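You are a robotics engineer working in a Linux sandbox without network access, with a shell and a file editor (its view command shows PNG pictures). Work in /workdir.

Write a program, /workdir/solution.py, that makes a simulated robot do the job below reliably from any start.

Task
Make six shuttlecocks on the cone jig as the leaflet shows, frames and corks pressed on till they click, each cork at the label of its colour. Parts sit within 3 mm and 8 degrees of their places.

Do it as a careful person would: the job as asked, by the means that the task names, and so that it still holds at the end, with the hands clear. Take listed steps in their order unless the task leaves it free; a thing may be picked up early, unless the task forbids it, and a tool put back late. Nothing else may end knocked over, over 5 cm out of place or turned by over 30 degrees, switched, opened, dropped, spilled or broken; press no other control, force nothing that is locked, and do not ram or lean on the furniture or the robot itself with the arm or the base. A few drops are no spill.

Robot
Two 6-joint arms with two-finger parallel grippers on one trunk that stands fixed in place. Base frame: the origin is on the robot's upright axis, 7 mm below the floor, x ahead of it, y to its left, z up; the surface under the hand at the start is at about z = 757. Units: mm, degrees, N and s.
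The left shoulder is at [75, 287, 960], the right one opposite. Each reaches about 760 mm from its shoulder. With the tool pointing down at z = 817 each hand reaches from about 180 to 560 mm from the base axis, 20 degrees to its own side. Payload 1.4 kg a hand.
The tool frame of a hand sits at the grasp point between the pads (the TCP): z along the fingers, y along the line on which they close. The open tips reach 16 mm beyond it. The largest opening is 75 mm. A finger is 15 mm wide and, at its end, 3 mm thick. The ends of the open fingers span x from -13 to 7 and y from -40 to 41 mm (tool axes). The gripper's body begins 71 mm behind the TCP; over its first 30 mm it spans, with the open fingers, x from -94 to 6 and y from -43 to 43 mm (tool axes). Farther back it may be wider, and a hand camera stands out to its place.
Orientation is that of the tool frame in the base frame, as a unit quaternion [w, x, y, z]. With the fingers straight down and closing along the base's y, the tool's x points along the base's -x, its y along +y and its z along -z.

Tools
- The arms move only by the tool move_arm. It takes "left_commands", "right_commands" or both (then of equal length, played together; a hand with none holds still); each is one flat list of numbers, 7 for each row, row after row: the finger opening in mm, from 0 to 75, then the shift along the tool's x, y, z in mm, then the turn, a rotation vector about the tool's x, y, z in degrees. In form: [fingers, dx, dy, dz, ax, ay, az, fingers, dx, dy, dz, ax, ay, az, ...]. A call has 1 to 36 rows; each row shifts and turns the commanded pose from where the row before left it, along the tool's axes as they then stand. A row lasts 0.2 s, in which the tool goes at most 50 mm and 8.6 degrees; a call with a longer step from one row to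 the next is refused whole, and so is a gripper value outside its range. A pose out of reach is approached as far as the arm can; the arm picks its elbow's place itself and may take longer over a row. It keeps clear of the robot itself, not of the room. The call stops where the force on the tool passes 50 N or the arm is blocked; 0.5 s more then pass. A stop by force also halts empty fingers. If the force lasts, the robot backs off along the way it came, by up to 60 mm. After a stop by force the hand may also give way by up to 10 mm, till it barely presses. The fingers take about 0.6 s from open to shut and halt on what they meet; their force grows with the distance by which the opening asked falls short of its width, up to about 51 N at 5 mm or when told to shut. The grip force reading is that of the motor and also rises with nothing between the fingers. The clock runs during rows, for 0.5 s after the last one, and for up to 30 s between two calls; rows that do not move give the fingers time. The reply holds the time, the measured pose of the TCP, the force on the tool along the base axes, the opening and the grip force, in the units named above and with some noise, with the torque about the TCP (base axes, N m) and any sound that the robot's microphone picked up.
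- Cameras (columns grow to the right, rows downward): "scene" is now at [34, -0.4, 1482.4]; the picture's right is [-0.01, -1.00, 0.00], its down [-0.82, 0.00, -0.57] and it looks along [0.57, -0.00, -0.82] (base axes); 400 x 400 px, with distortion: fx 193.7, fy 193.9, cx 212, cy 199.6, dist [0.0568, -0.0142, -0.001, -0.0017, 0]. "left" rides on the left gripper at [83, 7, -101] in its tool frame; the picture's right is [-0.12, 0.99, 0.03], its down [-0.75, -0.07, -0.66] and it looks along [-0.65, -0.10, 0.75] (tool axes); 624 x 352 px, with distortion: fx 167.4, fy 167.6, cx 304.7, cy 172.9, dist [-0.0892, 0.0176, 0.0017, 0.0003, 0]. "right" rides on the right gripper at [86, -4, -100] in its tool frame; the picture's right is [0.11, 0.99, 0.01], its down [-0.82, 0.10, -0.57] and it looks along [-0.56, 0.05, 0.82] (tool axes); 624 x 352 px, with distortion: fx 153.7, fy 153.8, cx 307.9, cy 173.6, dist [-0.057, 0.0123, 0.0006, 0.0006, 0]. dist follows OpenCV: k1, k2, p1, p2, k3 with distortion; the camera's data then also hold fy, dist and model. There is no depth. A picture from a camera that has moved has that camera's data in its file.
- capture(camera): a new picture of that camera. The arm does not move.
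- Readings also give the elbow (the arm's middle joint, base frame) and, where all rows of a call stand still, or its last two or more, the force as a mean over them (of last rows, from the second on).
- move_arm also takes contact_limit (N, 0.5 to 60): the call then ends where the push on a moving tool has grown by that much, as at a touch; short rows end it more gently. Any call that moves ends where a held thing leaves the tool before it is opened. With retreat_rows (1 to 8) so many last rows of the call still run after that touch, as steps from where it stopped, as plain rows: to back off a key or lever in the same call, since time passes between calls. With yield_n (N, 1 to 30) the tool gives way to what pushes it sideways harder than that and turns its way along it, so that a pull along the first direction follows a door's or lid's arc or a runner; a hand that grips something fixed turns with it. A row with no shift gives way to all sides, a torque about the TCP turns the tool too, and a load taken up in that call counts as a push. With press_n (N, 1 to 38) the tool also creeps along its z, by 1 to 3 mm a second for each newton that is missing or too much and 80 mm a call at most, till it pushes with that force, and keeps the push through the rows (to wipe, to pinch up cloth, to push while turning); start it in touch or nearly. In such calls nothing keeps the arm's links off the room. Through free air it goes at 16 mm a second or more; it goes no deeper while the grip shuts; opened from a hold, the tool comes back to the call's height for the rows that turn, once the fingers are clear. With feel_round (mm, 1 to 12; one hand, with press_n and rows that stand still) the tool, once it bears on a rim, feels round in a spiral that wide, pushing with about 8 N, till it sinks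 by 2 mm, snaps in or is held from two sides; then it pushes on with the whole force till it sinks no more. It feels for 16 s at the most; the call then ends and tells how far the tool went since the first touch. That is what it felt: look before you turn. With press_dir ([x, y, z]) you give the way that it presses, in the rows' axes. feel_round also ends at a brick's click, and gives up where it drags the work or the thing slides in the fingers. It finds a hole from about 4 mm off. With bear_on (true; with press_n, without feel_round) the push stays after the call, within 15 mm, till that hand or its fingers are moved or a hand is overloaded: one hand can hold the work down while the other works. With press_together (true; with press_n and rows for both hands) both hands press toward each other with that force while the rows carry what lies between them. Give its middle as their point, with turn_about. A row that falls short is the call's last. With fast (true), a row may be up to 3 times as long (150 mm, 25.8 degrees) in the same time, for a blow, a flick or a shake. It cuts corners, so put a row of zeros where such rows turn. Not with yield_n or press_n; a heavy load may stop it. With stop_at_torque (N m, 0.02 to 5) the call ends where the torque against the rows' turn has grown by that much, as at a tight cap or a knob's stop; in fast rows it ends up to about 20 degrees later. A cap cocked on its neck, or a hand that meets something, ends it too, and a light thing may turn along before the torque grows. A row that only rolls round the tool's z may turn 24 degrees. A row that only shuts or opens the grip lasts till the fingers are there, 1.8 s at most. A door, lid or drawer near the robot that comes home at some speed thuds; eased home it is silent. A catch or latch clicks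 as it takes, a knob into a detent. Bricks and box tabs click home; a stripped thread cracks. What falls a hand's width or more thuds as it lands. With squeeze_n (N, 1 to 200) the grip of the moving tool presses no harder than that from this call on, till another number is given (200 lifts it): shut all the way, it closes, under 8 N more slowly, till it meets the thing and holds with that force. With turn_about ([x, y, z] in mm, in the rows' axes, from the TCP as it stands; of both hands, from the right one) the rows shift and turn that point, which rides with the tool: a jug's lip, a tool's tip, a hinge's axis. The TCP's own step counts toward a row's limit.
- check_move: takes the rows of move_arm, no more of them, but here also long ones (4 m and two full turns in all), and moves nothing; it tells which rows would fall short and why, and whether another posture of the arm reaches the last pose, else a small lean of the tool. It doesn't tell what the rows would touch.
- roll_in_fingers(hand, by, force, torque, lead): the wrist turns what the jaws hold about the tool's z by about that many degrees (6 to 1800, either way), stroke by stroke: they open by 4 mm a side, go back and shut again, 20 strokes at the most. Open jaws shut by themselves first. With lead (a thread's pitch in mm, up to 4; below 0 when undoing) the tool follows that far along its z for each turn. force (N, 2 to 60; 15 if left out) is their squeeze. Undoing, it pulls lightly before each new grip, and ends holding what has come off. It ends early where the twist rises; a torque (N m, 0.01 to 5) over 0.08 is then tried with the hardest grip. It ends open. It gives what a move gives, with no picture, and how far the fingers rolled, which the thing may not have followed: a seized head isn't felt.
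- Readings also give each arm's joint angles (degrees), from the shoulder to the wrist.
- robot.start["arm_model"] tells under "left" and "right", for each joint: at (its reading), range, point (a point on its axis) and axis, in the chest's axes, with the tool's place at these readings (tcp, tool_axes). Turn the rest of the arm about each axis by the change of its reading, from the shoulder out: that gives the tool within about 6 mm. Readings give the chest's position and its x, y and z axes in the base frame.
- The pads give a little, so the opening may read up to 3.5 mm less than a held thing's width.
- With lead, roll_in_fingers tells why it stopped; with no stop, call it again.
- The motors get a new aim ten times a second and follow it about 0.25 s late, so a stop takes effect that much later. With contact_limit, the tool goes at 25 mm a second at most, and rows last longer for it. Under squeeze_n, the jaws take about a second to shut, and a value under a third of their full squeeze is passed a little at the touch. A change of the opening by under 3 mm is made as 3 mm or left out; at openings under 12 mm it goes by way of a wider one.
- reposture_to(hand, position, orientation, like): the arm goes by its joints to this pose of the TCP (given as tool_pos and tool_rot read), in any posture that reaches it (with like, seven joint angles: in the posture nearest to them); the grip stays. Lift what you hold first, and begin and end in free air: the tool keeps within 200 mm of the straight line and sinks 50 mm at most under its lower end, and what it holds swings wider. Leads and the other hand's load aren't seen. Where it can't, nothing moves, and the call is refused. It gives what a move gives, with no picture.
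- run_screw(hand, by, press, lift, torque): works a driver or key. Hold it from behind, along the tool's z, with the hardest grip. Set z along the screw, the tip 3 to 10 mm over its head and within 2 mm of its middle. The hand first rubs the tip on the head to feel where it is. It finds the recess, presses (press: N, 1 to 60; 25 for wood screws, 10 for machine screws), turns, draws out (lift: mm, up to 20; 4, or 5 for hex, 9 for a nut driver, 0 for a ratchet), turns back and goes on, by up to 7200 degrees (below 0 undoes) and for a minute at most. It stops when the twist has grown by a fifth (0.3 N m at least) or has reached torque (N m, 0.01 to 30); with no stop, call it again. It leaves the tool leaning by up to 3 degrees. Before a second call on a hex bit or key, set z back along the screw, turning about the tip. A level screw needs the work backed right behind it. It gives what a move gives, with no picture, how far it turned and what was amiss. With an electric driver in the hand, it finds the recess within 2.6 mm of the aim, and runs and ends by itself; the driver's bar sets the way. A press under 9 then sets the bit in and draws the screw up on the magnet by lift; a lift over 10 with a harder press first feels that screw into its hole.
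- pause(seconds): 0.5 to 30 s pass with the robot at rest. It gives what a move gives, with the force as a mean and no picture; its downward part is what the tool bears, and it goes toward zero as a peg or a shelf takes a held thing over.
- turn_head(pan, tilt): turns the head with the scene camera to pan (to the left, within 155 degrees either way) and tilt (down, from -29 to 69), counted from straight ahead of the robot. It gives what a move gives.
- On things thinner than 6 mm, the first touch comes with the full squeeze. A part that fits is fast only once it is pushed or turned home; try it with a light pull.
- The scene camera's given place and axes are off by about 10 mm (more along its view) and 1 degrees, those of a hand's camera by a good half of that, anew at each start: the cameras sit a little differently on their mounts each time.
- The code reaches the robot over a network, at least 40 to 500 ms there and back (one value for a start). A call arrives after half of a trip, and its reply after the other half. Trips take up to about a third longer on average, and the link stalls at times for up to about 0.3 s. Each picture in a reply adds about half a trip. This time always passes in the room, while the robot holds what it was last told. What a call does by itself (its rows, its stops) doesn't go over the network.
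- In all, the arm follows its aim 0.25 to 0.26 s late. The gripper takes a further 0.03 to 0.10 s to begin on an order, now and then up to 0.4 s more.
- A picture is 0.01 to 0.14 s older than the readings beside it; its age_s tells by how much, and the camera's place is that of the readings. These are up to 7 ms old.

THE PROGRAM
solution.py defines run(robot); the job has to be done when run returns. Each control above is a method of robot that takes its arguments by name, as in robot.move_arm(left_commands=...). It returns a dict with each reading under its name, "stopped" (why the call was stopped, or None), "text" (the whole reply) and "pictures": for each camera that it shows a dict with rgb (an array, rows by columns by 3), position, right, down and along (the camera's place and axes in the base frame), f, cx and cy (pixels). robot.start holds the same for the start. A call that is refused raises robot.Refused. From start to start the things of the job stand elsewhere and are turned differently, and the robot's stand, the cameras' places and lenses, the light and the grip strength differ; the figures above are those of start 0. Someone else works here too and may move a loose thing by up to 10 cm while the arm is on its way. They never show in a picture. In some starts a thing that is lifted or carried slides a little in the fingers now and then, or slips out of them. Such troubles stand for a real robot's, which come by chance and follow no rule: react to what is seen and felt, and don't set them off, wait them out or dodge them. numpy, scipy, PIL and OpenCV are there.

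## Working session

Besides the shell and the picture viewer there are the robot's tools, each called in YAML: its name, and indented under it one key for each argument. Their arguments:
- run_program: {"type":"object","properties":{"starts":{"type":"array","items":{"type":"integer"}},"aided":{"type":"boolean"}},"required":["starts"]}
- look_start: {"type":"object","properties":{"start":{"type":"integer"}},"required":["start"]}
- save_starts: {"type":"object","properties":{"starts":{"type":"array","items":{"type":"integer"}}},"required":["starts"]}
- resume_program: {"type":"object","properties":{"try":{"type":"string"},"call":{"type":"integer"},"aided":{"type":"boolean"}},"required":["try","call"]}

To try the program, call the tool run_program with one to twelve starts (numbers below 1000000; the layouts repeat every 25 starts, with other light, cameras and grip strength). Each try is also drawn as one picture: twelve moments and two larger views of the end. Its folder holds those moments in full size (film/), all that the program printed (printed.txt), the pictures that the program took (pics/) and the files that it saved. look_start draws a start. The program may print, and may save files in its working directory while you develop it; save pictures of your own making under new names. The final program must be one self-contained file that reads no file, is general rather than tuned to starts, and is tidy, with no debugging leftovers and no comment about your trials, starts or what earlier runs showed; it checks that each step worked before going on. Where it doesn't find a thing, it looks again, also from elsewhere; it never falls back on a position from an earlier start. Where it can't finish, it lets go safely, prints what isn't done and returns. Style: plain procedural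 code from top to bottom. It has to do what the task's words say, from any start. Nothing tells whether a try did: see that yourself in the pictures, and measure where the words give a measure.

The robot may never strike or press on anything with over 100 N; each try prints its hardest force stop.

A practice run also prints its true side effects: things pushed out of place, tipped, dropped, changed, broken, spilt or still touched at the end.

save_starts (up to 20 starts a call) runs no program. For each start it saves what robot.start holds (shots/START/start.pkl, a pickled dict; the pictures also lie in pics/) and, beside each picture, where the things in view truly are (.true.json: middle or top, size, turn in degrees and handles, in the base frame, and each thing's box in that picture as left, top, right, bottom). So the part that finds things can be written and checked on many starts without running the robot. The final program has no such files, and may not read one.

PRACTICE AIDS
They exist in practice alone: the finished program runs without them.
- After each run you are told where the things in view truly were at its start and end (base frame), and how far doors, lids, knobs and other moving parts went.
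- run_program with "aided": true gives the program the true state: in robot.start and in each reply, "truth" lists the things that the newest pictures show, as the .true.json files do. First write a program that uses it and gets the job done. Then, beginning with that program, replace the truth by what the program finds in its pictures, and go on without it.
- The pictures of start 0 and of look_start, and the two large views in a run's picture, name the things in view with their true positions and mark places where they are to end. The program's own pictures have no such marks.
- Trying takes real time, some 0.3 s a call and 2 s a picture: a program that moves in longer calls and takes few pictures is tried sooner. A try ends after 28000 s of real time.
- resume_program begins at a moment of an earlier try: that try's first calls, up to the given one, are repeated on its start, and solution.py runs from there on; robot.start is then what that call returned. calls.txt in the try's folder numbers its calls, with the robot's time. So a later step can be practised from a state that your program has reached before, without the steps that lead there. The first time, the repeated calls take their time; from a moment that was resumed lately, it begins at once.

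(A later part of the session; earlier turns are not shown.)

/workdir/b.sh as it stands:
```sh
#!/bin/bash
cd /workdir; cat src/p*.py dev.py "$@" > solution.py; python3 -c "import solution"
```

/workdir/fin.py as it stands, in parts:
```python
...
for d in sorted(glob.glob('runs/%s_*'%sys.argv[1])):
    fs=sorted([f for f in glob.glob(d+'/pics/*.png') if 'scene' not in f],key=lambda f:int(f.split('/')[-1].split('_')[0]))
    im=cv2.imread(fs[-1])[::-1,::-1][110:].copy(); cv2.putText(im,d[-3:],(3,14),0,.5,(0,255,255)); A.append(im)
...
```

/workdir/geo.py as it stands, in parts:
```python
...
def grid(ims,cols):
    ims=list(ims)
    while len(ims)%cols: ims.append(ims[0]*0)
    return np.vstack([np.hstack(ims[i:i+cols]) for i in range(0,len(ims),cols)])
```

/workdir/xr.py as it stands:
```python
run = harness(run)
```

View /workdir/v/a.png

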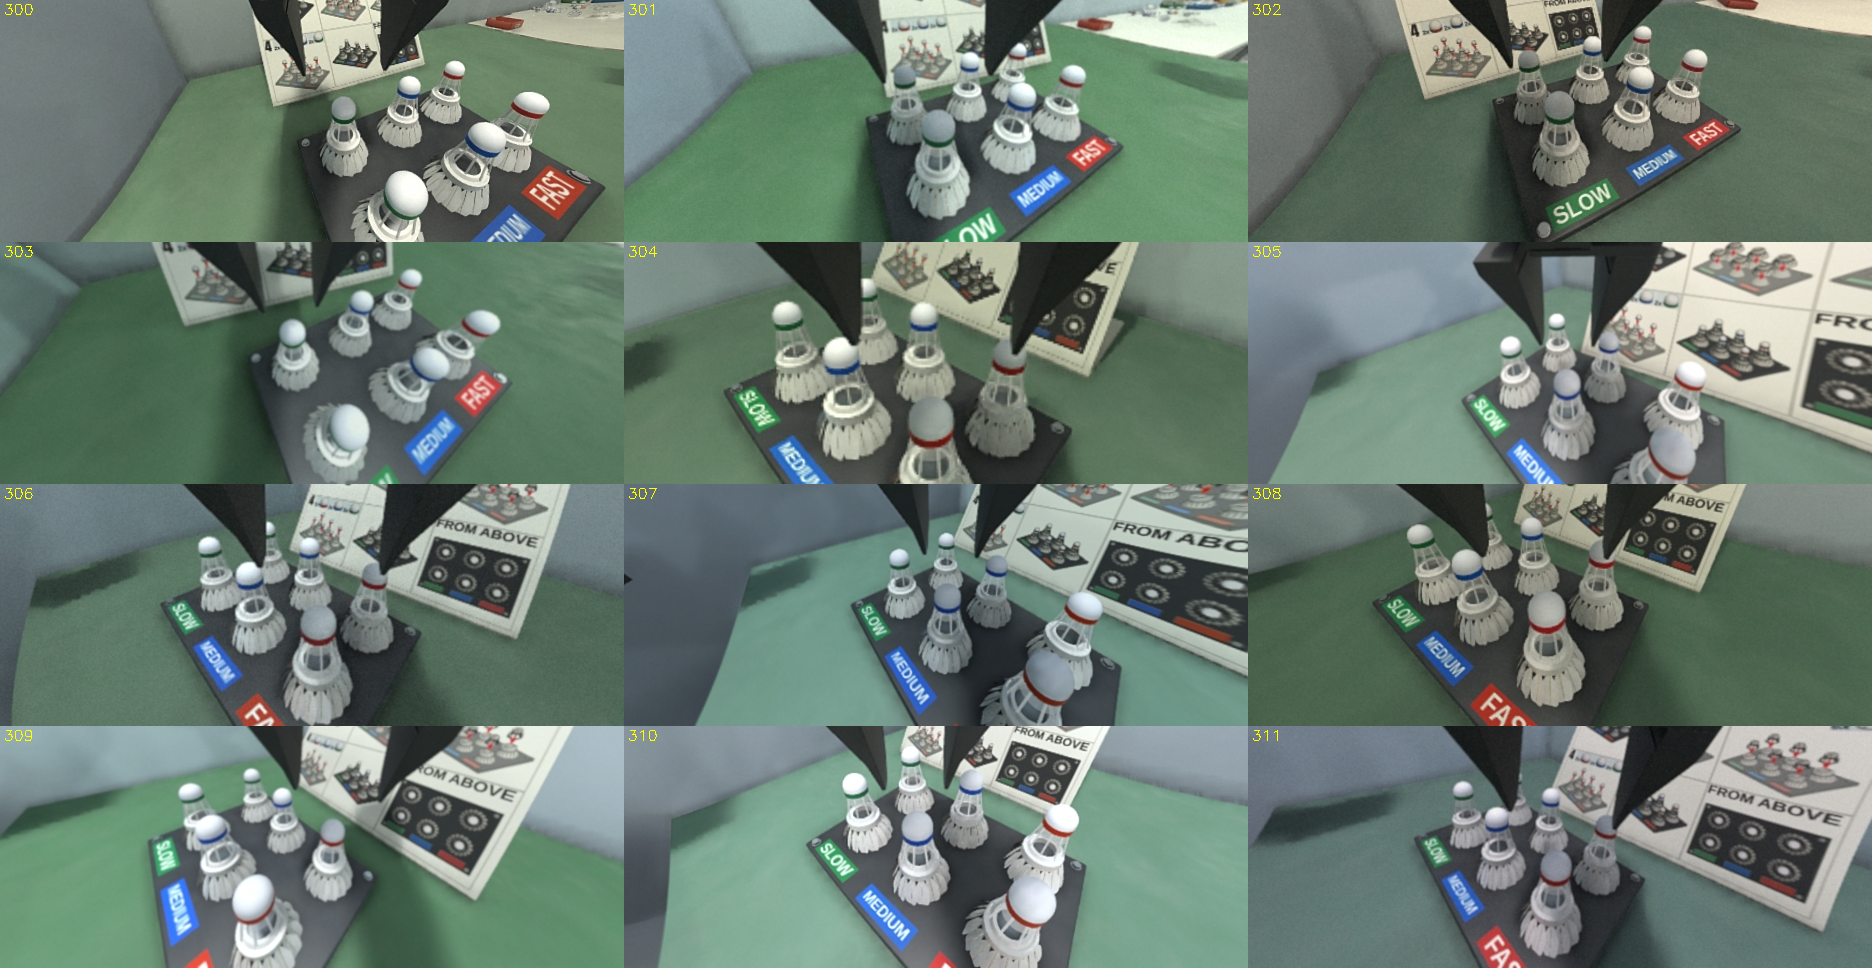

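View /workdir/v/b.png

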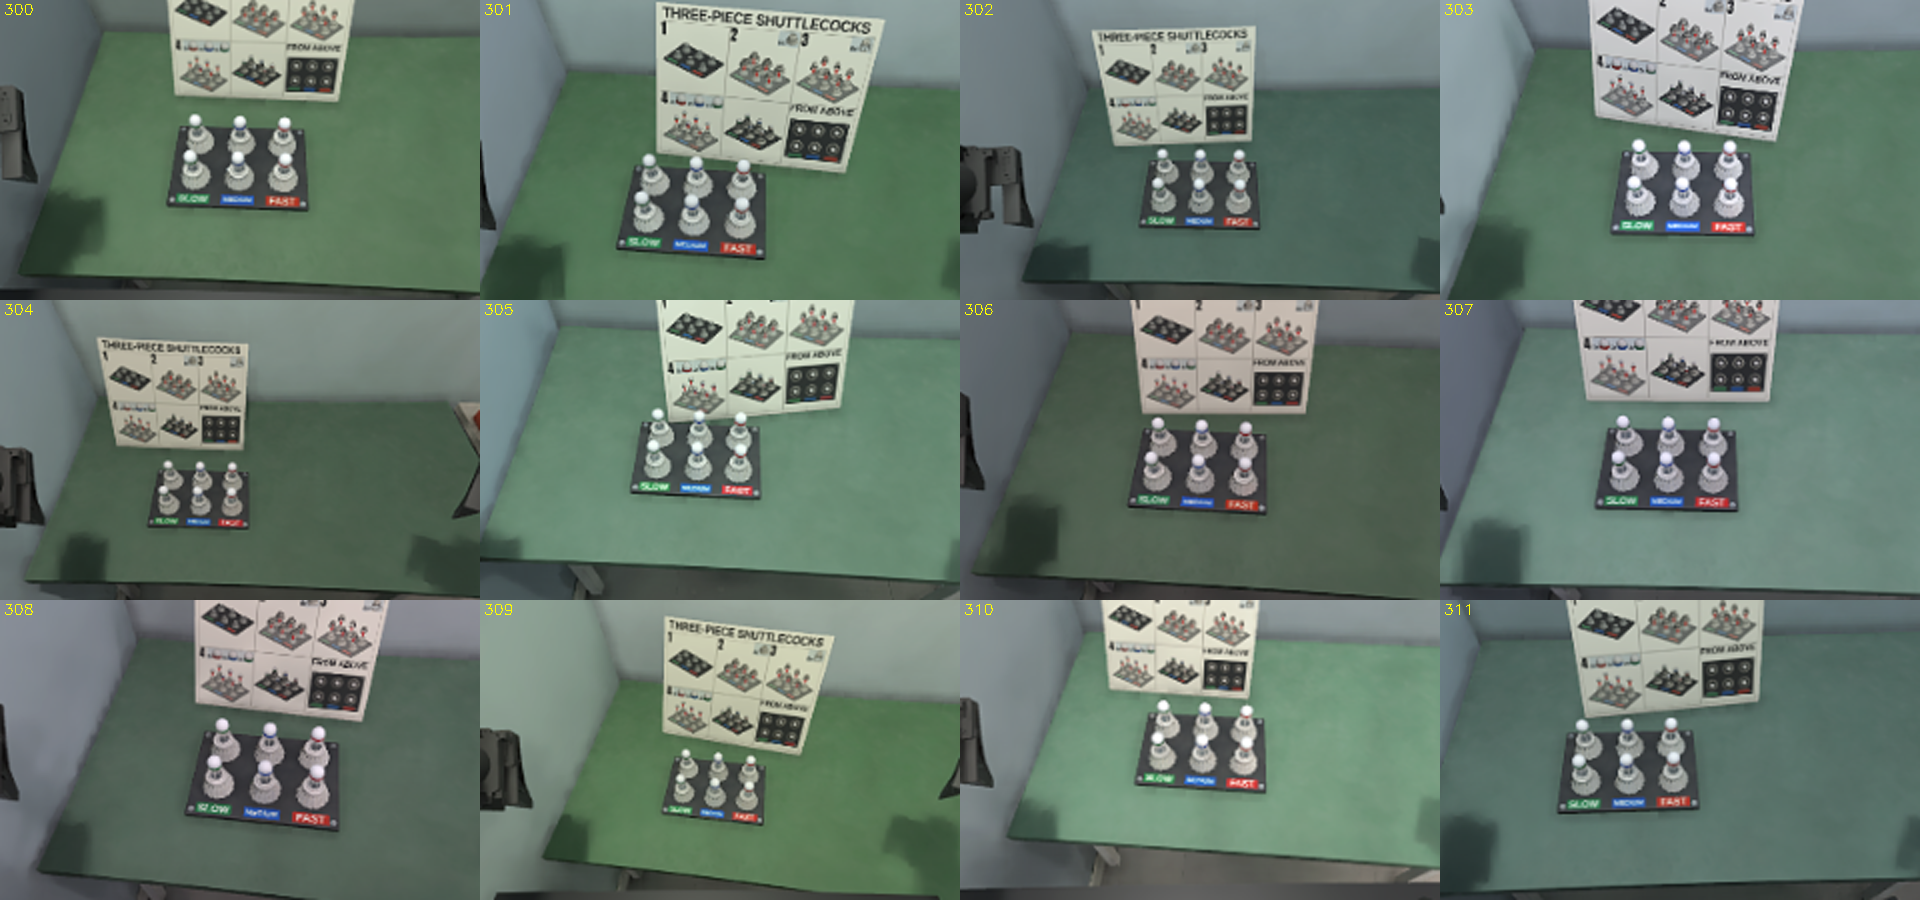

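run_program:
  starts: [312,313,314,315,316,317,318,319,320,321,322,323]
  aided: false

```text
start 312: the program ran to its end; ended at 1199 s after 526 calls; force stops 0; side effects: none; picture: runs/029_start312/film.png
truly, at the start (base frame, mm): feather crown middle [414.0, 243.0, 768.0], turned -161.0 degrees; feather crown middle [294.0, 144.0, 768.0], turned 63.0 degrees; feather crown middle [305.0, 333.0, 768.0], turned -126.0 degrees; feather crown middle [658.0, 326.0, 768.0], turned -31.0 degrees; feather crown middle [538.0, 284.0, 768.0], turned -24.0 degrees; feather crown middle [654.0, -297.0, 768.0], turned 160.0 degrees; nylon frame middle [305.0, -67.0, 769.0], turned -127.0 degrees; green-striped cork middle [272.0, -237.0, 760.0], turned -64.0 degrees; nylon frame middle [291.0, -186.0, 769.0], turned 86.0 degrees; green-striped cork middle [420.0, -356.0, 760.0], turned -57.0 degrees; nylon frame middle [527.0, 367.0, 769.0], turned -16.0 degrees; blue-striped cork middle [419.0, -445.0, 760.0], turned 65.0 degrees; nylon frame middle [472.0, -254.0, 769.0], turned 167.0 degrees; blue-striped cork middle [269.0, -288.0, 760.0], turned -49.0 degrees; nylon frame middle [567.0, -73.0, 769.0], turned 128.0 degrees; red-striped cork middle [315.0, -454.0, 760.0], turned 121.0 degrees
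truly, at the end (base frame, mm): feather crown middle [418.0, 128.0, 782.0], turned 171.0 degrees; feather crown middle [485.0, -62.0, 782.0], turned 29.0 degrees; feather crown middle [408.0, 37.0, 782.0], turned -151.0 degrees; feather crown middle [399.0, -54.0, 782.0], turned -74.0 degrees; feather crown middle [503.0, 120.0, 782.0], turned -43.0 degrees; feather crown middle [495.0, 28.0, 782.0], turned -162.0 degrees; nylon frame middle [418.0, 128.0, 817.0], turned -97.0 degrees; green-striped cork middle [503.0, 120.0, 842.0], turned -19.0 degrees; nylon frame middle [399.0, -54.0, 817.0], turned 96.0 degrees; green-striped cork middle [418.0, 128.0, 842.0], turned 2.0 degrees; nylon frame middle [503.0, 120.0, 817.0], turned -46.0 degrees; blue-striped cork middle [495.0, 28.0, 842.0], turned 125.0 degrees; nylon frame middle [408.0, 37.0, 817.0], turned -155.0 degrees; blue-striped cork middle [408.0, 37.0, 842.0], turned -53.0 degrees; nylon frame middle [495.0, 28.0, 817.0], turned 141.0 degrees; red-striped cork middle [399.0, -54.0, 842.0], turned -173.0 degrees

start 313: the program ran to its end; ended at 1303 s after 600 calls; force stops 0; side effects: none; picture: runs/029_start313/film.png
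truly, at the start (base frame, mm): feather crown middle [261.0, 22.0, 759.0], turned -91.0 degrees; feather crown middle [595.0, -160.0, 759.0], turned 15.0 degrees; feather crown middle [367.0, 308.0, 759.0], turned -11.0 degrees; feather crown middle [277.0, 414.0, 759.0], turned 3.0 degrees; feather crown middle [279.0, 307.0, 759.0], turned -153.0 degrees; feather crown middle [503.0, 391.0, 759.0], turned -127.0 degrees; nylon frame middle [284.0, -64.0, 759.0], turned -112.0 degrees; green-striped cork middle [488.0, -223.0, 751.0], turned 155.0 degrees; nylon frame middle [315.0, -124.0, 759.0], turned 12.0 degrees; green-striped cork middle [500.0, -142.0, 751.0], turned 22.0 degrees; nylon frame middle [463.0, -78.0, 759.0], turned -13.0 degrees; blue-striped cork middle [457.0, -278.0, 751.0], turned 17.0 degrees; nylon frame middle [376.0, -125.0, 759.0], turned 151.0 degrees; blue-striped cork middle [397.0, -281.0, 751.0], turned -121.0 degrees; nylon frame middle [540.0, -60.0, 759.0], turned 46.0 degrees; red-striped cork middle [353.0, -213.0, 751.0], turned 102.0 degrees
truly, at the end (base frame, mm): feather crown middle [496.0, 20.0, 773.0], turned -72.0 degrees; feather crown middle [402.0, 100.0, 773.0], turned 50.0 degrees; feather crown middle [477.0, 199.0, 773.0], turned -30.0 degrees; feather crown middle [412.0, 11.0, 773.0], turned -63.0 degrees; feather crown middle [392.0, 190.0, 773.0], turned -172.0 degrees; feather crown middle [487.0, 110.0, 773.0], turned -156.0 degrees; nylon frame middle [487.0, 110.0, 808.0], turned -72.0 degrees; green-striped cork middle [392.0, 190.0, 832.0], turned -141.0 degrees; nylon frame middle [392.0, 190.0, 808.0], turned 54.0 degrees; green-striped cork middle [477.0, 199.0, 832.0], turned 102.0 degrees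; nylon frame middle [412.0, 11.0, 808.0], turned -2.0 degrees; blue-striped cork middle [402.0, 100.0, 832.0], turned 63.0 degrees; nylon frame middle [496.0, 20.0, 808.0], turned 167.0 degrees; blue-striped cork middle [487.0, 110.0, 832.0], turned -35.0 degrees; nylon frame middle [402.0, 100.0, 808.0], turned 66.0 degrees; red-striped cork middle [412.0, 11.0, 832.0], turned 127.0 degrees

start 314: the program ran to its end; ended at 1306 s after 594 calls; force stops 0; side effects: none; picture: runs/029_start314/film.png
truly, at the start (base frame, mm): feather crown middle [428.0, -193.0, 781.0], turned 93.0 degrees; feather crown middle [633.0, -244.0, 781.0], turned -66.0 degrees; feather crown middle [452.0, 274.0, 781.0], turned -127.0 degrees; feather crown middle [558.0, 386.0, 781.0], turned 74.0 degrees; feather crown middle [632.0, -120.0, 781.0], turned 25.0 degrees; feather crown middle [332.0, 122.0, 781.0], turned -81.0 degrees; nylon frame middle [363.0, -2.0, 781.0], turned -128.0 degrees; green-striped cork middle [401.0, -354.0, 772.0], turned 22.0 degrees; nylon frame middle [333.0, -171.0, 781.0], turned -133.0 degrees; green-striped cork middle [573.0, -336.0, 772.0], turned -49.0 degrees; nylon frame middle [512.0, -113.0, 781.0], turned 137.0 degrees; blue-striped cork middle [374.0, -293.0, 772.0], turned -98.0 degrees; nylon frame middle [273.0, 394.0, 781.0], turned 155.0 degrees; blue-striped cork middle [424.0, -264.0, 772.0], turned -79.0 degrees; nylon frame middle [634.0, 262.0, 781.0], turned 80.0 degrees; red-striped cork middle [694.0, -173.0, 772.0], turned -61.0 degrees
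truly, at the end (base frame, mm): feather crown middle [471.0, -26.0, 797.0], turned 117.0 degrees; feather crown middle [465.0, 76.0, 797.0], turned -33.0 degrees; feather crown middle [455.0, 179.0, 797.0], turned -140.0 degrees; feather crown middle [552.0, 186.0, 797.0], turned 52.0 degrees; feather crown middle [569.0, -19.0, 797.0], turned 42.0 degrees; feather crown middle [560.0, 84.0, 797.0], turned -68.0 degrees; nylon frame middle [465.0, 76.0, 836.0], turned -113.0 degrees; green-striped cork middle [455.0, 179.0, 864.0], turned 109.0 degrees; nylon frame middle [569.0, -19.0, 836.0], turned -130.0 degrees; green-striped cork middle [552.0, 186.0, 864.0], turned 40.0 degrees; nylon frame middle [471.0, -26.0, 836.0], turned 148.0 degrees; blue-striped cork middle [465.0, 76.0, 864.0], turned -57.0 degrees; nylon frame middle [455.0, 179.0, 836.0], turned 130.0 degrees; blue-striped cork middle [560.0, 84.0, 864.0], turned -12.0 degrees; nylon frame middle [560.0, 84.0, 836.0], turned 57.0 degrees; red-striped cork middle [471.0, -26.0, 864.0], turned -56.0 degrees

start 315: the program ran to its end; ended at 1332 s after 594 calls; force stops 0; side effects: none; picture: runs/029_start315/film.png
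truly, at the start (base frame, mm): feather crown middle [330.0, 58.0, 778.0], turned -109.0 degrees; feather crown middle [527.0, -150.0, 778.0], turned -4.0 degrees; feather crown middle [537.0, 249.0, 778.0], turned 59.0 degrees; feather crown middle [456.0, 399.0, 778.0], turned -62.0 degrees; feather crown middle [622.0, 259.0, 778.0], turned -12.0 degrees; feather crown middle [390.0, -253.0, 778.0], turned -37.0 degrees; nylon frame middle [392.0, -171.0, 778.0], turned 173.0 degrees; green-striped cork middle [353.0, -354.0, 769.0], turned -126.0 degrees; nylon frame middle [353.0, 324.0, 778.0], turned -119.0 degrees; green-striped cork middle [488.0, -445.0, 769.0], turned -79.0 degrees; nylon frame middle [362.0, 189.0, 778.0], turned 10.0 degrees; blue-striped cork middle [464.0, -388.0, 769.0], turned 23.0 degrees; nylon frame middle [498.0, -244.0, 778.0], turned -161.0 degrees; blue-striped cork middle [515.0, -302.0, 769.0], turned -165.0 degrees; nylon frame middle [661.0, -124.0, 778.0], turned -24.0 degrees; red-striped cork middle [614.0, -266.0, 769.0], turned -155.0 degrees
truly, at the end (base frame, mm): feather crown middle [491.0, 153.0, 793.0], turned -86.0 degrees; feather crown middle [591.0, -41.0, 793.0], turned 13.0 degrees; feather crown middle [494.0, 55.0, 793.0], turned 34.0 degrees; feather crown middle [584.0, 156.0, 793.0], turned -92.0 degrees; feather crown middle [588.0, 58.0, 793.0], turned -33.0 degrees; feather crown middle [498.0, -44.0, 793.0], turned -5.0 degrees; nylon frame middle [584.0, 156.0, 831.0], turned -149.0 degrees; green-striped cork middle [491.0, 153.0, 858.0], turned -43.0 degrees; nylon frame middle [494.0, 55.0, 831.0], turned -155.0 degrees; green-striped cork middle [584.0, 156.0, 858.0], turned 15.0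 degrees; nylon frame middle [491.0, 153.0, 831.0], turned 11.0 degrees; blue-striped cork middle [494.0, 55.0, 858.0], turned 116.0 degrees; nylon frame middle [498.0, -44.0, 831.0], turned -138.0 degrees; blue-striped cork middle [588.0, 58.0, 858.0], turned -98.0 degrees; nylon frame middle [591.0, -41.0, 831.0], turned -16.0 degrees; red-striped cork middle [591.0, -41.0, 858.0], turned -132.0 degrees

start 316: the program ran to its end; ended at 1462 s after 652 calls; force stops 0; side effects: none; picture: runs/029_start316/film.png
truly, at the start (base frame, mm): feather crown middle [596.0, 364.0, 765.0], turned -52.0 degrees; feather crown middle [373.0, 318.0, 765.0], turned -57.0 degrees; feather crown middle [380.0, 12.0, 765.0], turned 149.0 degrees; feather crown middle [396.0, -278.0, 765.0], turned 107.0 degrees; feather crown middle [615.0, 262.0, 765.0], turned 79.0 degrees; feather crown middle [760.0, 269.0, 765.0], turned 128.0 degrees; nylon frame middle [369.0, -117.0, 765.0], turned -78.0 degrees; green-striped cork middle [439.0, -376.0, 756.0], turned -108.0 degrees; nylon frame middle [498.0, 226.0, 765.0], turned 24.0 degrees; green-striped cork middle [327.0, -451.0, 756.0], turned 6.0 degrees; nylon frame middle [565.0, -170.0, 765.0], turned -86.0 degrees; blue-striped cork middle [671.0, -347.0, 756.0], turned 4.0 degrees; nylon frame middle [509.0, -180.0, 765.0], turned -27.0 degrees; blue-striped cork middle [554.0, -466.0, 756.0], turned 159.0 degrees; nylon frame middle [479.0, -264.0, 765.0], turned -73.0 degrees; red-striped cork middle [326.0, -277.0, 756.0], turned -173.0 degrees
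truly, at the end (base frame, mm): feather crown middle [589.0, 105.0, 779.0], turned -78.0 degrees; feather crown middle [501.0, 111.0, 779.0], turned -83.0 degrees; feather crown middle [577.0, -79.0, 779.0], turned 129.0 degrees; feather crown middle [489.0, -74.0, 779.0], turned 133.0 degrees; feather crown middle [582.0, 14.0, 779.0], turned 55.0 degrees; feather crown middle [495.0, 18.0, 779.0], turned 98.0 degrees; nylon frame middle [495.0, 18.0, 814.0], turned -56.0 degrees; green-striped cork middle [439.0, -376.0, 756.0], turned -108.0 degrees; nylon frame middle [501.0, 111.0, 814.0], turned 10.0 degrees; green-striped cork middle [501.0, 111.0, 840.0], turned 108.0 degrees; nylon frame middle [565.0, -170.0, 765.0], turned -86.0 degrees; blue-striped cork middle [671.0, -347.0, 756.0], turned 4.0 degrees; nylon frame middle [509.0, -180.0, 765.0], turned -27.0 degrees; blue-striped cork middle [495.0, 18.0, 840.0], turned -146.0 degrees; nylon frame middle [489.0, -74.0, 814.0], turned -50.0 degrees; red-striped cork middle [489.0, -74.0, 840.0], turned -151.0 degrees
Not done: the far cone at the green label lacks its frame, cork.
Not done: the far cone at the blue label lacks its frame, cork.

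start 317: the program ran to its end; ended at 1430 s after 576 calls; force stops 0; side effects: none; picture: runs/029_start317/film.png
truly, at the start (base frame, mm): feather crown middle [584.0, 373.0, 779.0], turned -56.0 degrees; feather crown middle [409.0, 388.0, 779.0], turned -66.0 degrees; feather crown middle [497.0, -238.0, 779.0], turned -157.0 degrees; feather crown middle [554.0, 250.0, 779.0], turned -106.0 degrees; feather crown middle [687.0, 306.0, 779.0], turned 106.0 degrees; feather crown middle [418.0, 255.0, 779.0], turned -143.0 degrees; nylon frame middle [362.0, -110.0, 779.0], turned 101.0 degrees; green-striped cork middle [522.0, -353.0, 770.0], turned -113.0 degrees; nylon frame middle [390.0, 91.0, 779.0], turned -65.0 degrees; green-striped cork middle [587.0, -361.0, 770.0], turned -25.0 degrees; nylon frame middle [494.0, -156.0, 779.0], turned -93.0 degrees; blue-striped cork middle [427.0, -295.0, 770.0], turned -10.0 degrees; nylon frame middle [417.0, -214.0, 779.0], turned -32.0 degrees; blue-striped cork middle [316.0, -157.0, 770.0], turned 78.0 degrees; nylon frame middle [643.0, -207.0, 779.0], turned 123.0 degrees; red-striped cork middle [481.0, -329.0, 770.0], turned 136.0 degrees
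truly, at the end (base frame, mm): feather crown middle [496.0, -51.0, 795.0], turned -100.0 degrees; feather crown middle [518.0, 153.0, 795.0], turned -98.0 degrees; feather crown middle [594.0, -62.0, 795.0], turned -143.0 degrees; feather crown middle [507.0, 52.0, 795.0], turned -129.0 degrees; feather crown middle [604.0, 41.0, 795.0], turned 78.0 degrees; feather crown middle [615.0, 143.0, 795.0], turned -151.0 degrees; nylon frame middle [518.0, 153.0, 834.0], turned 137.0 degrees; green-striped cork middle [615.0, 143.0, 863.0], turned -31.0 degrees; nylon frame middle [615.0, 143.0, 834.0], turned -49.0 degrees; green-striped cork middle [518.0, 153.0, 863.0], turned 56.0 degrees; nylon frame middle [496.0, -51.0, 834.0], turned -80.0 degrees; blue-striped cork middle [604.0, 41.0, 863.0], turned 58.0 degrees; nylon frame middle [604.0, 41.0, 834.0], turned -6.0 degrees; blue-striped cork middle [507.0, 52.0, 863.0], turned 110.0 degrees; nylon frame middle [507.0, 52.0, 834.0], turned 151.0 degrees; red-striped cork middle [594.0, -62.0, 863.0], turned 164.0 degrees

start 318: the program ran to its end; ended at 1295 s after 593 calls; force stops 0; side effects: none; picture: runs/029_start318/film.png
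truly, at the start (base frame, mm): feather crown middle [592.0, -169.0, 777.0], turned -169.0 degrees; feather crown middle [495.0, 383.0, 777.0], turned -54.0 degrees; feather crown middle [367.0, -147.0, 777.0], turned -129.0 degrees; feather crown middle [563.0, 267.0, 777.0], turned 132.0 degrees; feather crown middle [687.0, 84.0, 777.0], turned 169.0 degrees; feather crown middle [697.0, 333.0, 777.0], turned -10.0 degrees; nylon frame middle [363.0, 229.0, 778.0], turned 165.0 degrees; green-striped cork middle [663.0, -190.0, 768.0], turned -20.0 degrees; nylon frame middle [380.0, -239.0, 778.0], turned -108.0 degrees; green-striped cork middle [424.0, -410.0, 768.0], turned 40.0 degrees; nylon frame middle [334.0, -10.0, 778.0], turned -106.0 degrees; blue-striped cork middle [475.0, -323.0, 768.0], turned -3.0 degrees; nylon frame middle [459.0, -120.0, 778.0], turned -34.0 degrees; blue-striped cork middle [332.0, -282.0, 768.0], turned -38.0 degrees; nylon frame middle [360.0, 76.0, 778.0], turned -19.0 degrees; red-striped cork middle [391.0, -311.0, 768.0], turned 119.0 degrees
truly, at the end (base frame, mm): feather crown middle [585.0, -47.0, 793.0], turned -162.0 degrees; feather crown middle [496.0, 62.0, 793.0], turned -92.0 degrees; feather crown middle [489.0, -40.0, 793.0], turned -123.0 degrees; feather crown middle [504.0, 165.0, 793.0], turned 120.0 degrees; feather crown middle [594.0, 54.0, 793.0], turned 162.0 degrees; feather crown middle [602.0, 157.0, 793.0], turned -28.0 degrees; nylon frame middle [504.0, 165.0, 832.0], turned 161.0 degrees; green-striped cork middle [602.0, 157.0, 861.0], turned 46.0 degrees; nylon frame middle [585.0, -47.0, 832.0], turned -92.0 degrees; green-striped cork middle [504.0, 165.0, 861.0], turned 134.0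 degrees; nylon frame middle [602.0, 157.0, 832.0], turned -73.0 degrees; blue-striped cork middle [594.0, 54.0, 861.0], turned 66.0 degrees; nylon frame middle [594.0, 54.0, 832.0], turned -10.0 degrees; blue-striped cork middle [496.0, 62.0, 861.0], turned 27.0 degrees; nylon frame middle [496.0, 62.0, 832.0], turned -11.0 degrees; red-striped cork middle [489.0, -40.0, 861.0], turned 152.0 degrees

start 319: the program ran to its end; ended at 1328 s after 576 calls; force stops 0; side effects: none; picture: runs/029_start319/film.png
truly, at the start (base frame, mm): feather crown middle [347.0, 135.0, 781.0], turned 136.0 degrees; feather crown middle [286.0, 444.0, 781.0], turned 16.0 degrees; feather crown middle [447.0, 326.0, 781.0], turned 13.0 degrees; feather crown middle [335.0, 275.0, 781.0], turned 157.0 degrees; feather crown middle [565.0, 335.0, 781.0], turned 17.0 degrees; feather crown middle [646.0, 428.0, 781.0], turned -127.0 degrees; nylon frame middle [377.0, -87.0, 781.0], turned -57.0 degrees; green-striped cork middle [754.0, -156.0, 772.0], turned 155.0 degrees; nylon frame middle [356.0, -148.0, 781.0], turned 163.0 degrees; green-striped cork middle [578.0, -229.0, 772.0], turned -69.0 degrees; nylon frame middle [459.0, -83.0, 781.0], turned 137.0 degrees; blue-striped cork middle [491.0, -339.0, 772.0], turned 150.0 degrees; nylon frame middle [434.0, -179.0, 781.0], turned -98.0 degrees; blue-striped cork middle [728.0, -223.0, 772.0], turned -44.0 degrees; nylon frame middle [535.0, -80.0, 781.0], turned -157.0 degrees; red-striped cork middle [410.0, -249.0, 772.0], turned 157.0 degrees
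truly, at the end (base frame, mm): feather crown middle [552.0, 119.0, 796.0], turned 151.0 degrees; feather crown middle [458.0, 111.0, 796.0], turned -13.0 degrees; feather crown middle [448.0, 210.0, 796.0], turned 2.0 degrees; feather crown middle [543.0, 219.0, 796.0], turned 147.0 degrees; feather crown middle [467.0, 11.0, 796.0], turned -23.0 degrees; feather crown middle [561.0, 20.0, 796.0], turned -170.0 degrees; nylon frame middle [543.0, 219.0, 834.0], turned -21.0 degrees; green-striped cork middle [543.0, 219.0, 862.0], turned -127.0 degrees; nylon frame middle [448.0, 210.0, 834.0], turned -150.0 degrees; green-striped cork middle [448.0, 210.0, 862.0], turned 6.0 degrees; nylon frame middle [552.0, 119.0, 834.0], turned 161.0 degrees; blue-striped cork middle [552.0, 119.0, 862.0], turned -130.0 degrees; nylon frame middle [561.0, 20.0, 834.0], turned -79.0 degrees; blue-striped cork middle [458.0, 111.0, 862.0], turned 12.0 degrees; nylon frame middle [467.0, 11.0, 834.0], turned -146.0 degrees; red-striped cork middle [467.0, 11.0, 862.0], turned -173.0 degrees

start 320: the program ran to its end; ended at 1239 s after 572 calls; force stops 0; side effects: none; picture: runs/029_start320/film.png
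truly, at the start (base frame, mm): feather crown middle [644.0, 323.0, 764.0], turned 120.0 degrees; feather crown middle [382.0, 142.0, 764.0], turned -77.0 degrees; feather crown middle [369.0, -172.0, 764.0], turned -29.0 degrees; feather crown middle [449.0, -202.0, 764.0], turned -134.0 degrees; feather crown middle [662.0, 216.0, 764.0], turned 33.0 degrees; feather crown middle [495.0, 245.0, 764.0], turned 35.0 degrees; nylon frame middle [376.0, -93.0, 764.0], turned -27.0 degrees; green-striped cork middle [356.0, -318.0, 755.0], turned 92.0 degrees; nylon frame middle [399.0, 41.0, 764.0], turned 152.0 degrees; green-striped cork middle [423.0, -267.0, 755.0], turned 153.0 degrees; nylon frame middle [501.0, -157.0, 764.0], turned 99.0 degrees; blue-striped cork middle [667.0, -300.0, 755.0], turned 47.0 degrees; nylon frame middle [476.0, 394.0, 764.0], turned 75.0 degrees; blue-striped cork middle [366.0, -427.0, 755.0], turned 50.0 degrees; nylon frame middle [581.0, -155.0, 764.0], turned 17.0 degrees; red-striped cork middle [519.0, -461.0, 755.0], turned 152.0 degrees
truly, at the end (base frame, mm): feather crown middle [630.0, 126.0, 779.0], turned 131.0 degrees; feather crown middle [536.0, 137.0, 779.0], turned -71.0 degrees; feather crown middle [514.0, -60.0, 779.0], turned -5.0 degrees; feather crown middle [608.0, -71.0, 779.0], turned -122.0 degrees; feather crown middle [619.0, 28.0, 779.0], turned 20.0 degrees; feather crown middle [525.0, 38.0, 779.0], turned 6.0 degrees; nylon frame middle [536.0, 137.0, 817.0], turned 4.0 degrees; green-striped cork middle [630.0, 126.0, 845.0], turned 167.0 degrees; nylon frame middle [630.0, 126.0, 817.0], turned 175.0 degrees; green-striped cork middle [536.0, 137.0, 845.0], turned -142.0 degrees;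 nylon frame middle [619.0, 28.0, 817.0], turned 117.0 degrees; blue-striped cork middle [619.0, 28.0, 845.0], turned 107.0 degrees; nylon frame middle [525.0, 38.0, 817.0], turned 47.0 degrees; blue-striped cork middle [525.0, 38.0, 845.0], turned 107.0 degrees; nylon frame middle [608.0, -71.0, 817.0], turned 26.0 degrees; red-striped cork middle [608.0, -71.0, 845.0], turned -166.0 degrees

start 321: the program ran to its end; ended at 1223 s after 570 calls; force stops 0; side effects: none; picture: runs/029_start321/film.png
truly, at the start (base frame, mm): feather crown middle [387.0, 321.0, 774.0], turned 1.0 degrees; feather crown middle [273.0, 408.0, 774.0], turned 53.0 degrees; feather crown middle [253.0, 13.0, 774.0], turned 167.0 degrees; feather crown middle [568.0, 256.0, 774.0], turned 50.0 degrees; feather crown middle [560.0, -203.0, 774.0], turned 135.0 degrees; feather crown middle [412.0, -241.0, 774.0], turned -74.0 degrees; nylon frame middle [309.0, -166.0, 774.0], turned -70.0 degrees; green-striped cork middle [600.0, -283.0, 765.0], turned -49.0 degrees; nylon frame middle [333.0, -248.0, 774.0], turned -16.0 degrees; green-striped cork middle [391.0, -327.0, 765.0], turned 124.0 degrees; nylon frame middle [369.0, -175.0, 774.0], turned -21.0 degrees; blue-striped cork middle [443.0, -308.0, 765.0], turned 5.0 degrees; nylon frame middle [515.0, 396.0, 774.0], turned 69.0 degrees; blue-striped cork middle [499.0, -368.0, 765.0], turned -127.0 degrees; nylon frame middle [481.0, -166.0, 774.0], turned 41.0 degrees; red-striped cork middle [274.0, -383.0, 765.0], turned -75.0 degrees
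truly, at the end (base frame, mm): feather crown middle [489.0, 37.0, 790.0], turned -36.0 degrees; feather crown middle [393.0, 138.0, 790.0], turned -59.0 degrees; feather crown middle [393.0, -64.0, 790.0], turned 178.0 degrees; feather crown middle [488.0, 139.0, 790.0], turned 36.0 degrees; feather crown middle [393.0, 36.0, 790.0], turned 168.0 degrees; feather crown middle [489.0, -64.0, 790.0], turned -50.0 degrees; nylon frame middle [393.0, 138.0, 828.0], turned -35.0 degrees; green-striped cork middle [393.0, 138.0, 856.0], turned 1.0 degrees; nylon frame middle [393.0, -64.0, 828.0], turned 7.0 degrees; green-striped cork middle [488.0, 139.0, 856.0], turned -140.0 degrees; nylon frame middle [393.0, 36.0, 828.0], turned 1.0 degrees; blue-striped cork middle [489.0, 37.0, 856.0], turned 44.0 degrees; nylon frame middle [488.0, 139.0, 828.0], turned 54.0 degrees; blue-striped cork middle [393.0, 36.0, 856.0], turned -74.0 degrees; nylon frame middle [489.0, -64.0, 828.0], turned 55.0 degrees; red-striped cork middle [489.0, -64.0, 856.0], turned 21.0 degrees

start 322: the program ran to its end; ended at 1320 s after 623 calls; force stops 0; side effects: none; picture: runs/029_start322/film.png
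truly, at the start (base frame, mm): feather crown middle [352.0, 278.0, 775.0], turned -99.0 degrees; feather crown middle [358.0, -49.0, 775.0], turned -67.0 degrees; feather crown middle [344.0, -232.0, 775.0], turned 17.0 degrees; feather crown middle [514.0, 370.0, 775.0], turned -10.0 degrees; feather crown middle [342.0, 149.0, 775.0], turned 119.0 degrees; feather crown middle [405.0, -164.0, 775.0], turned -134.0 degrees; nylon frame middle [403.0, 380.0, 775.0], turned 85.0 degrees; green-striped cork middle [494.0, -457.0, 766.0], turned -94.0 degrees; nylon frame middle [508.0, 223.0, 775.0], turned -87.0 degrees; green-striped cork middle [430.0, -346.0, 766.0], turned 10.0 degrees; nylon frame middle [700.0, 266.0, 775.0], turned -63.0 degrees; blue-striped cork middle [404.0, -269.0, 766.0], turned 137.0 degrees; nylon frame middle [493.0, -153.0, 775.0], turned -7.0 degrees; blue-striped cork middle [562.0, -277.0, 766.0], turned 53.0 degrees; nylon frame middle [558.0, -177.0, 775.0], turned 3.0 degrees; red-striped cork middle [647.0, -324.0, 766.0], turned -23.0 degrees
truly, at the end (base frame, mm): feather crown middle [485.0, 135.0, 789.0], turned -117.0 degrees; feather crown middle [570.0, 32.0, 789.0], turned -51.0 degrees; feather crown middle [565.0, -66.0, 789.0], turned 28.0 degrees; feather crown middle [578.0, 129.0, 789.0], turned -26.0 degrees; feather crown middle [478.0, 37.0, 789.0], turned 119.0 degrees; feather crown middle [472.0, -61.0, 789.0], turned -125.0 degrees; nylon frame middle [578.0, 129.0, 827.0], turned 54.0 degrees; green-striped cork middle [578.0, 129.0, 854.0], turned 7.0 degrees; nylon frame middle [485.0, 135.0, 827.0], turned -95.0 degrees; green-striped cork middle [485.0, 135.0, 854.0], turned 92.0 degrees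; nylon frame middle [570.0, 32.0, 827.0], turned -87.0 degrees; blue-striped cork middle [478.0, 37.0, 854.0], turned 170.0 degrees; nylon frame middle [472.0, -61.0, 827.0], turned 4.0 degrees; blue-striped cork middle [570.0, 32.0, 854.0], turned 121.0 degrees; nylon frame middle [565.0, -66.0, 827.0], turned 13.0 degrees; red-striped cork middle [565.0, -66.0, 854.0], turned 4.0 degrees

start 323: the program ran to its end; ended at 1611 s after 663 calls; force stops 0; side effects: none; picture: runs/029_start323/film.png
truly, at the start (base frame, mm): feather crown middle [724.0, -52.0, 764.0], turned -44.0 degrees; feather crown middle [287.0, 431.0, 764.0], turned 154.0 degrees; feather crown middle [560.0, -196.0, 764.0], turned 118.0 degrees; feather crown middle [510.0, -82.0, 764.0], turned -80.0 degrees; feather crown middle [496.0, 318.0, 764.0], turned -39.0 degrees; feather crown middle [500.0, 424.0, 764.0], turned 55.0 degrees; nylon frame middle [435.0, -97.0, 764.0], turned -29.0 degrees; green-striped cork middle [693.0, -326.0, 756.0], turned 50.0 degrees; nylon frame middle [348.0, -124.0, 764.0], turned -21.0 degrees; green-striped cork middle [476.0, -206.0, 756.0], turned 11.0 degrees; nylon frame middle [289.0, 314.0, 764.0], turned -73.0 degrees; blue-striped cork middle [656.0, -266.0, 756.0], turned -76.0 degrees; nylon frame middle [357.0, 140.0, 764.0], turned -176.0 degrees; blue-striped cork middle [541.0, -287.0, 756.0], turned -73.0 degrees; nylon frame middle [573.0, -123.0, 764.0], turned -159.0 degrees; red-striped cork middle [720.0, -196.0, 756.0], turned -152.0 degrees
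truly, at the end (base frame, mm): feather crown middle [575.0, 16.0, 779.0], turned -14.0 degrees; feather crown middle [477.0, 103.0, 779.0], turned 113.0 degrees; feather crown middle [485.0, 8.0, 779.0], turned 142.0 degrees; feather crown middle [567.0, 111.0, 779.0], turned -60.0 degrees; feather crown middle [559.0, 206.0, 779.0], turned -50.0 degrees; feather crown middle [469.0, 199.0, 779.0], turned 41.0 degrees; nylon frame middle [567.0, 111.0, 815.0], turned -4.0 degrees; green-striped cork middle [469.0, 199.0, 842.0], turned 131.0 degrees; nylon frame middle [575.0, 16.0, 815.0], turned 8.0 degrees; green-striped cork middle [559.0, 206.0, 842.0], turned 155.0 degrees; nylon frame middle [477.0, 103.0, 815.0], turned -103.0 degrees; blue-striped cork middle [477.0, 103.0, 842.0], turned -36.0 degrees; nylon frame middle [559.0, 206.0, 815.0], turned -158.0 degrees; blue-striped cork middle [567.0, 111.0, 842.0], turned 2.0 degrees; nylon frame middle [465.0, -142.0, 759.0], turned 103.0 degrees; red-striped cork middle [720.0, -196.0, 756.0], turned -152.0 degrees
Not done: the near cone at the red label lacks its frame, cork.
```

```bash
cd /workdir && cp solution.py old/final028.py && cat > pm.py <<'E'
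# python3 pm.py RUN scale cols a-b[,c] [crop] : pictures of a run without log, by call number
import cv2,glob,sys,numpy as np
from geo import grid
d='runs/'+sys.argv[1]
calls=[l.split() for l in open(d+'/calls.txt')]
idx=[int(c[0]) for c in calls if c[-1]=='capture']
fs=sorted([f for f in glob.glob(d+'/pics/*.png') if '/000_' not in f],key=lambda f:int(f.split('/')[-1].split('_')[0]))
P=dict(zip(idx,fs))
if len(sys.argv)==2:
    print(' '.join('%d%s'%(i,P[i].split('_')[-1][0]) for i in P)); sys.exit()
sc=float(sys.argv[2]); ims=[]; crop=list(map(int,sys.argv[5].split(','))) if len(sys.argv)>5 else None
for part in sys.argv[4].split(','):
    a,b=(part.split('-')*2)[:2] if '-' not in part else part.split('-')
    for i in P:
        if int(a)<=i<=int(b):
            im=cv2.imread(P[i]); im=im[::-1,::-1] if 'scene' not in P[i] else cv2.resize(im[90:316],(624,352),interpolation=cv2.INTER_CUBIC)
            if crop: im=im[crop[1]:crop[3],crop[0]:crop[2]]
            im=cv2.resize(im,None,fx=sc,fy=sc,interpolation=cv2.INTER_AREA if sc<1 else cv2.INTER_CUBIC); cv2.putText(im,str(i)+P[i].split('_')[-1][0],(3,14),0,.5,(0,255,255),1); ims.append(im)
cv2.imwrite('v/a.png',grid(ims,int(sys.argv[3])))
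E
python3 pm.py 029_start316; echo; python3 pm.py 029_start323; ls runs/029_start316/pics | head -8; cat runs/029_start316/pics/$(ls runs/029_start316/pics | grep json | sed -n 20p) | head -c 700; ./b.sh xr.py
```

```text
4s 5s 7l 9l 11l 13l 17r 19r 21r 23r 26s 29r 30r 33r 34r 37r 39r 41r 45r 49r 51r 53r 55r 59r 64l 66l 68l 73l 77l 79l 81l 83l 87l 90l 92l 97l 101l 106l 109l 111l 116l 120l 122l 126l 129l 131l 135l 139l 141l 143l 147l 152r 154r 158r 162r 164r 166r 168r 172r 177l 179l 184l 188l 190l 194l 199r 202s 205r 208s 211r 214s 217r 220s 223r 225r 229r 233r 235r 244r 249l 251l 255l 259l 261l 270l 273l 275l 279l 283l 285l 287l 289l 298l 304s 308r 309r 312r 315s 319r 320r 323r 326s 330r 333s 337r 338r 341r 342r 345r 346r 349r 350r 356s 359r 362s 365r 368s 371r 374s 378s 381r 384s 387r 390s 393r 396s 399r 402s 405r 408s 411r 413r 417r 421r 423r 425r 427r 437r 440r 442r 446r 450r 452r 454r 465r 468r 470r 474r 478r 483r 488l 490l 494l 498l 500l 510l 511l 514l 517l 523s 527r 530s 534r 537s 540r 543s 547s 550r 551r 554r 557s 560r 563s 566r 569s 573s 576r 579s 582r 585s 588r 590r 592r 594r 598r 602r 604r 606r 617r 620r 622r 626r 630r 632r 644r 645r 650l

4s 5s 7l 9l 11l 13l 17r 19r 21r 23r 26s 29l 30l 33l 35l 39l 43l 45l 49l 52l 54l 56l 58l 65l 69l 71l 75l 81r 83r 87r 91r 96r 101l 103l 107l 111l 113l 115l 117l 121l 124l 126l 130l 134l 136l 140l 143l 145l 149l 153l 155l 159l 164r 166r 172r 176r 178r 182r 187l 189l 193l 197l 199l 207l 210l 212l 216l 220l 222l 230l 233l 235l 239l 243l 245l 255l 258l 260l 264l 268l 270l 278l 281l 283l 287l 291l 293l 301l 307r 309r 317r 319r 321r 323r 325r 333r 336s 340r 342r 344r 348r 354r 359s 362r 365s 369s 373r 376s 379r 380r 383r 384r 387r 388r 391r 392r 395r 396r 399r 400r 406s 409r 412s 416s 419r 422s 425r 427r 431r 435r 437r 447r 450r 452r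 456r 460r 465r 470l 472l 476l 480l 482l 492l 497r 499r 503r 507r 512r 517l 519l 523l 527l 529l 539l 545r 547r 551r 555r 557r 567r 571r 573r 577r 581r 586r 591l 593l 597l 601l 603l 614l 615l 618l 621l 627s 631r 634s 638s 641r 644s 648s 651r 654s 655l 658l 661l
000_left.json
000_left.png
000_right.json
000_right.png
000_scene.json
000_scene.png
004_scene.json
004_scene.png
{"position": [301.4, -75.1, 867.4], "right": [-0.7822, 0.6223, 0.0308], "down": [0.2663, 0.2891, 0.9195], "along": [0.5633, 0.7274, -0.3918], "f": 319.7, "cx": 306.6, "cy": 179.5, "fy": 319.1, "dist": [-0.0829, -0.0099, -0.0006, -0.0004, 0], "model": "radial", "age_s": 0.018}
```

run_program:
  starts: [316,323]
  aided: true

```text
start 316: the program ran to its end; ended at 1740 s after 766 calls; force stops 0; side effects: none; picture: runs/030_start316/film.png
truly, at the start (base frame, mm): feather crown middle [596.0, 364.0, 765.0], turned -52.0 degrees; feather crown middle [373.0, 318.0, 765.0], turned -57.0 degrees; feather crown middle [380.0, 12.0, 765.0], turned 149.0 degrees; feather crown middle [396.0, -278.0, 765.0], turned 107.0 degrees; feather crown middle [615.0, 262.0, 765.0], turned 79.0 degrees; feather crown middle [760.0, 269.0, 765.0], turned 128.0 degrees; nylon frame middle [369.0, -117.0, 765.0], turned -78.0 degrees; green-striped cork middle [439.0, -376.0, 756.0], turned -108.0 degrees; nylon frame middle [498.0, 226.0, 765.0], turned 24.0 degrees; green-striped cork middle [327.0, -451.0, 756.0], turned 6.0 degrees; nylon frame middle [565.0, -170.0, 765.0], turned -86.0 degrees; blue-striped cork middle [671.0, -347.0, 756.0], turned 4.0 degrees; nylon frame middle [509.0, -180.0, 765.0], turned -27.0 degrees; blue-striped cork middle [554.0, -466.0, 756.0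], turned 159.0 degrees; nylon frame middle [479.0, -264.0, 765.0], turned -73.0 degrees; red-striped cork middle [326.0, -277.0, 756.0], turned -173.0 degrees
truly, at the end (base frame, mm): feather crown middle [589.0, 106.0, 779.0], turned -77.0 degrees; feather crown middle [501.0, 111.0, 779.0], turned -76.0 degrees; feather crown middle [576.0, -80.0, 779.0], turned 129.0 degrees; feather crown middle [489.0, -74.0, 779.0], turned 133.0 degrees; feather crown middle [584.0, 13.0, 779.0], turned 58.0 degrees; feather crown middle [495.0, 19.0, 779.0], turned 101.0 degrees; nylon frame middle [495.0, 19.0, 814.0], turned -57.0 degrees; green-striped cork middle [589.0, 106.0, 840.0], turned -20.0 degrees; nylon frame middle [501.0, 111.0, 814.0], turned 11.0 degrees; green-striped cork middle [501.0, 111.0, 840.0], turned 108.0 degrees; nylon frame middle [584.0, 13.0, 814.0], turned -70.0 degrees; blue-striped cork middle [584.0, 13.0, 840.0], turned 40.0 degrees; nylon frame middle [589.0, 106.0, 814.0], turned 31.0 degrees; blue-striped cork middle [495.0, 19.0, 840.0], turned -147.0 degrees; nylon frame middle [489.0, -74.0, 814.0], turned -50.0 degrees; red-striped cork middle [489.0, -74.0, 840.0], turned -151.0 degrees

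start 323: the program ran to its end; ended at 1491 s after 611 calls; force stops 0; side effects: none; picture: runs/030_start323/film.png
truly, at the start (base frame, mm): feather crown middle [724.0, -52.0, 764.0], turned -44.0 degrees; feather crown middle [287.0, 431.0, 764.0], turned 154.0 degrees; feather crown middle [560.0, -196.0, 764.0], turned 118.0 degrees; feather crown middle [510.0, -82.0, 764.0], turned -80.0 degrees; feather crown middle [496.0, 318.0, 764.0], turned -39.0 degrees; feather crown middle [500.0, 424.0, 764.0], turned 55.0 degrees; nylon frame middle [435.0, -97.0, 764.0], turned -29.0 degrees; green-striped cork middle [693.0, -326.0, 756.0], turned 50.0 degrees; nylon frame middle [348.0, -124.0, 764.0], turned -21.0 degrees; green-striped cork middle [476.0, -206.0, 756.0], turned 11.0 degrees; nylon frame middle [289.0, 314.0, 764.0], turned -73.0 degrees; blue-striped cork middle [656.0, -266.0, 756.0], turned -76.0 degrees; nylon frame middle [357.0, 140.0, 764.0], turned -176.0 degrees; blue-striped cork middle [541.0, -287.0, 756.0], turned -73.0 degrees; nylon frame middle [573.0, -123.0, 764.0], turned -159.0 degrees; red-striped cork middle [720.0, -196.0, 756.0], turned -152.0 degrees
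truly, at the end (base frame, mm): feather crown middle [576.0, 16.0, 779.0], turned -7.0 degrees; feather crown middle [478.0, 104.0, 779.0], turned 112.0 degrees; feather crown middle [485.0, 8.0, 779.0], turned 141.0 degrees; feather crown middle [567.0, 112.0, 779.0], turned -69.0 degrees; feather crown middle [469.0, 199.0, 779.0], turned -57.0 degrees; feather crown middle [559.0, 207.0, 779.0], turned 27.0 degrees; nylon frame middle [567.0, 112.0, 815.0], turned -4.0 degrees; green-striped cork middle [559.0, 207.0, 842.0], turned 135.0 degrees; nylon frame middle [469.0, 199.0, 815.0], turned 22.0 degrees; green-striped cork middle [469.0, 199.0, 842.0], turned 81.0 degrees; nylon frame middle [478.0, 104.0, 815.0], turned -99.0 degrees; blue-striped cork middle [478.0, 104.0, 842.0], turned -36.0 degrees; nylon frame middle [576.0, 16.0, 815.0], turned -177.0 degrees; blue-striped cork middle [567.0, 112.0, 842.0], turned 2.0 degrees; nylon frame middle [485.0, 8.0, 815.0], turned -142.0 degrees; red-striped cork middle [576.0, 16.0, 842.0], turned -78.0 degrees
```

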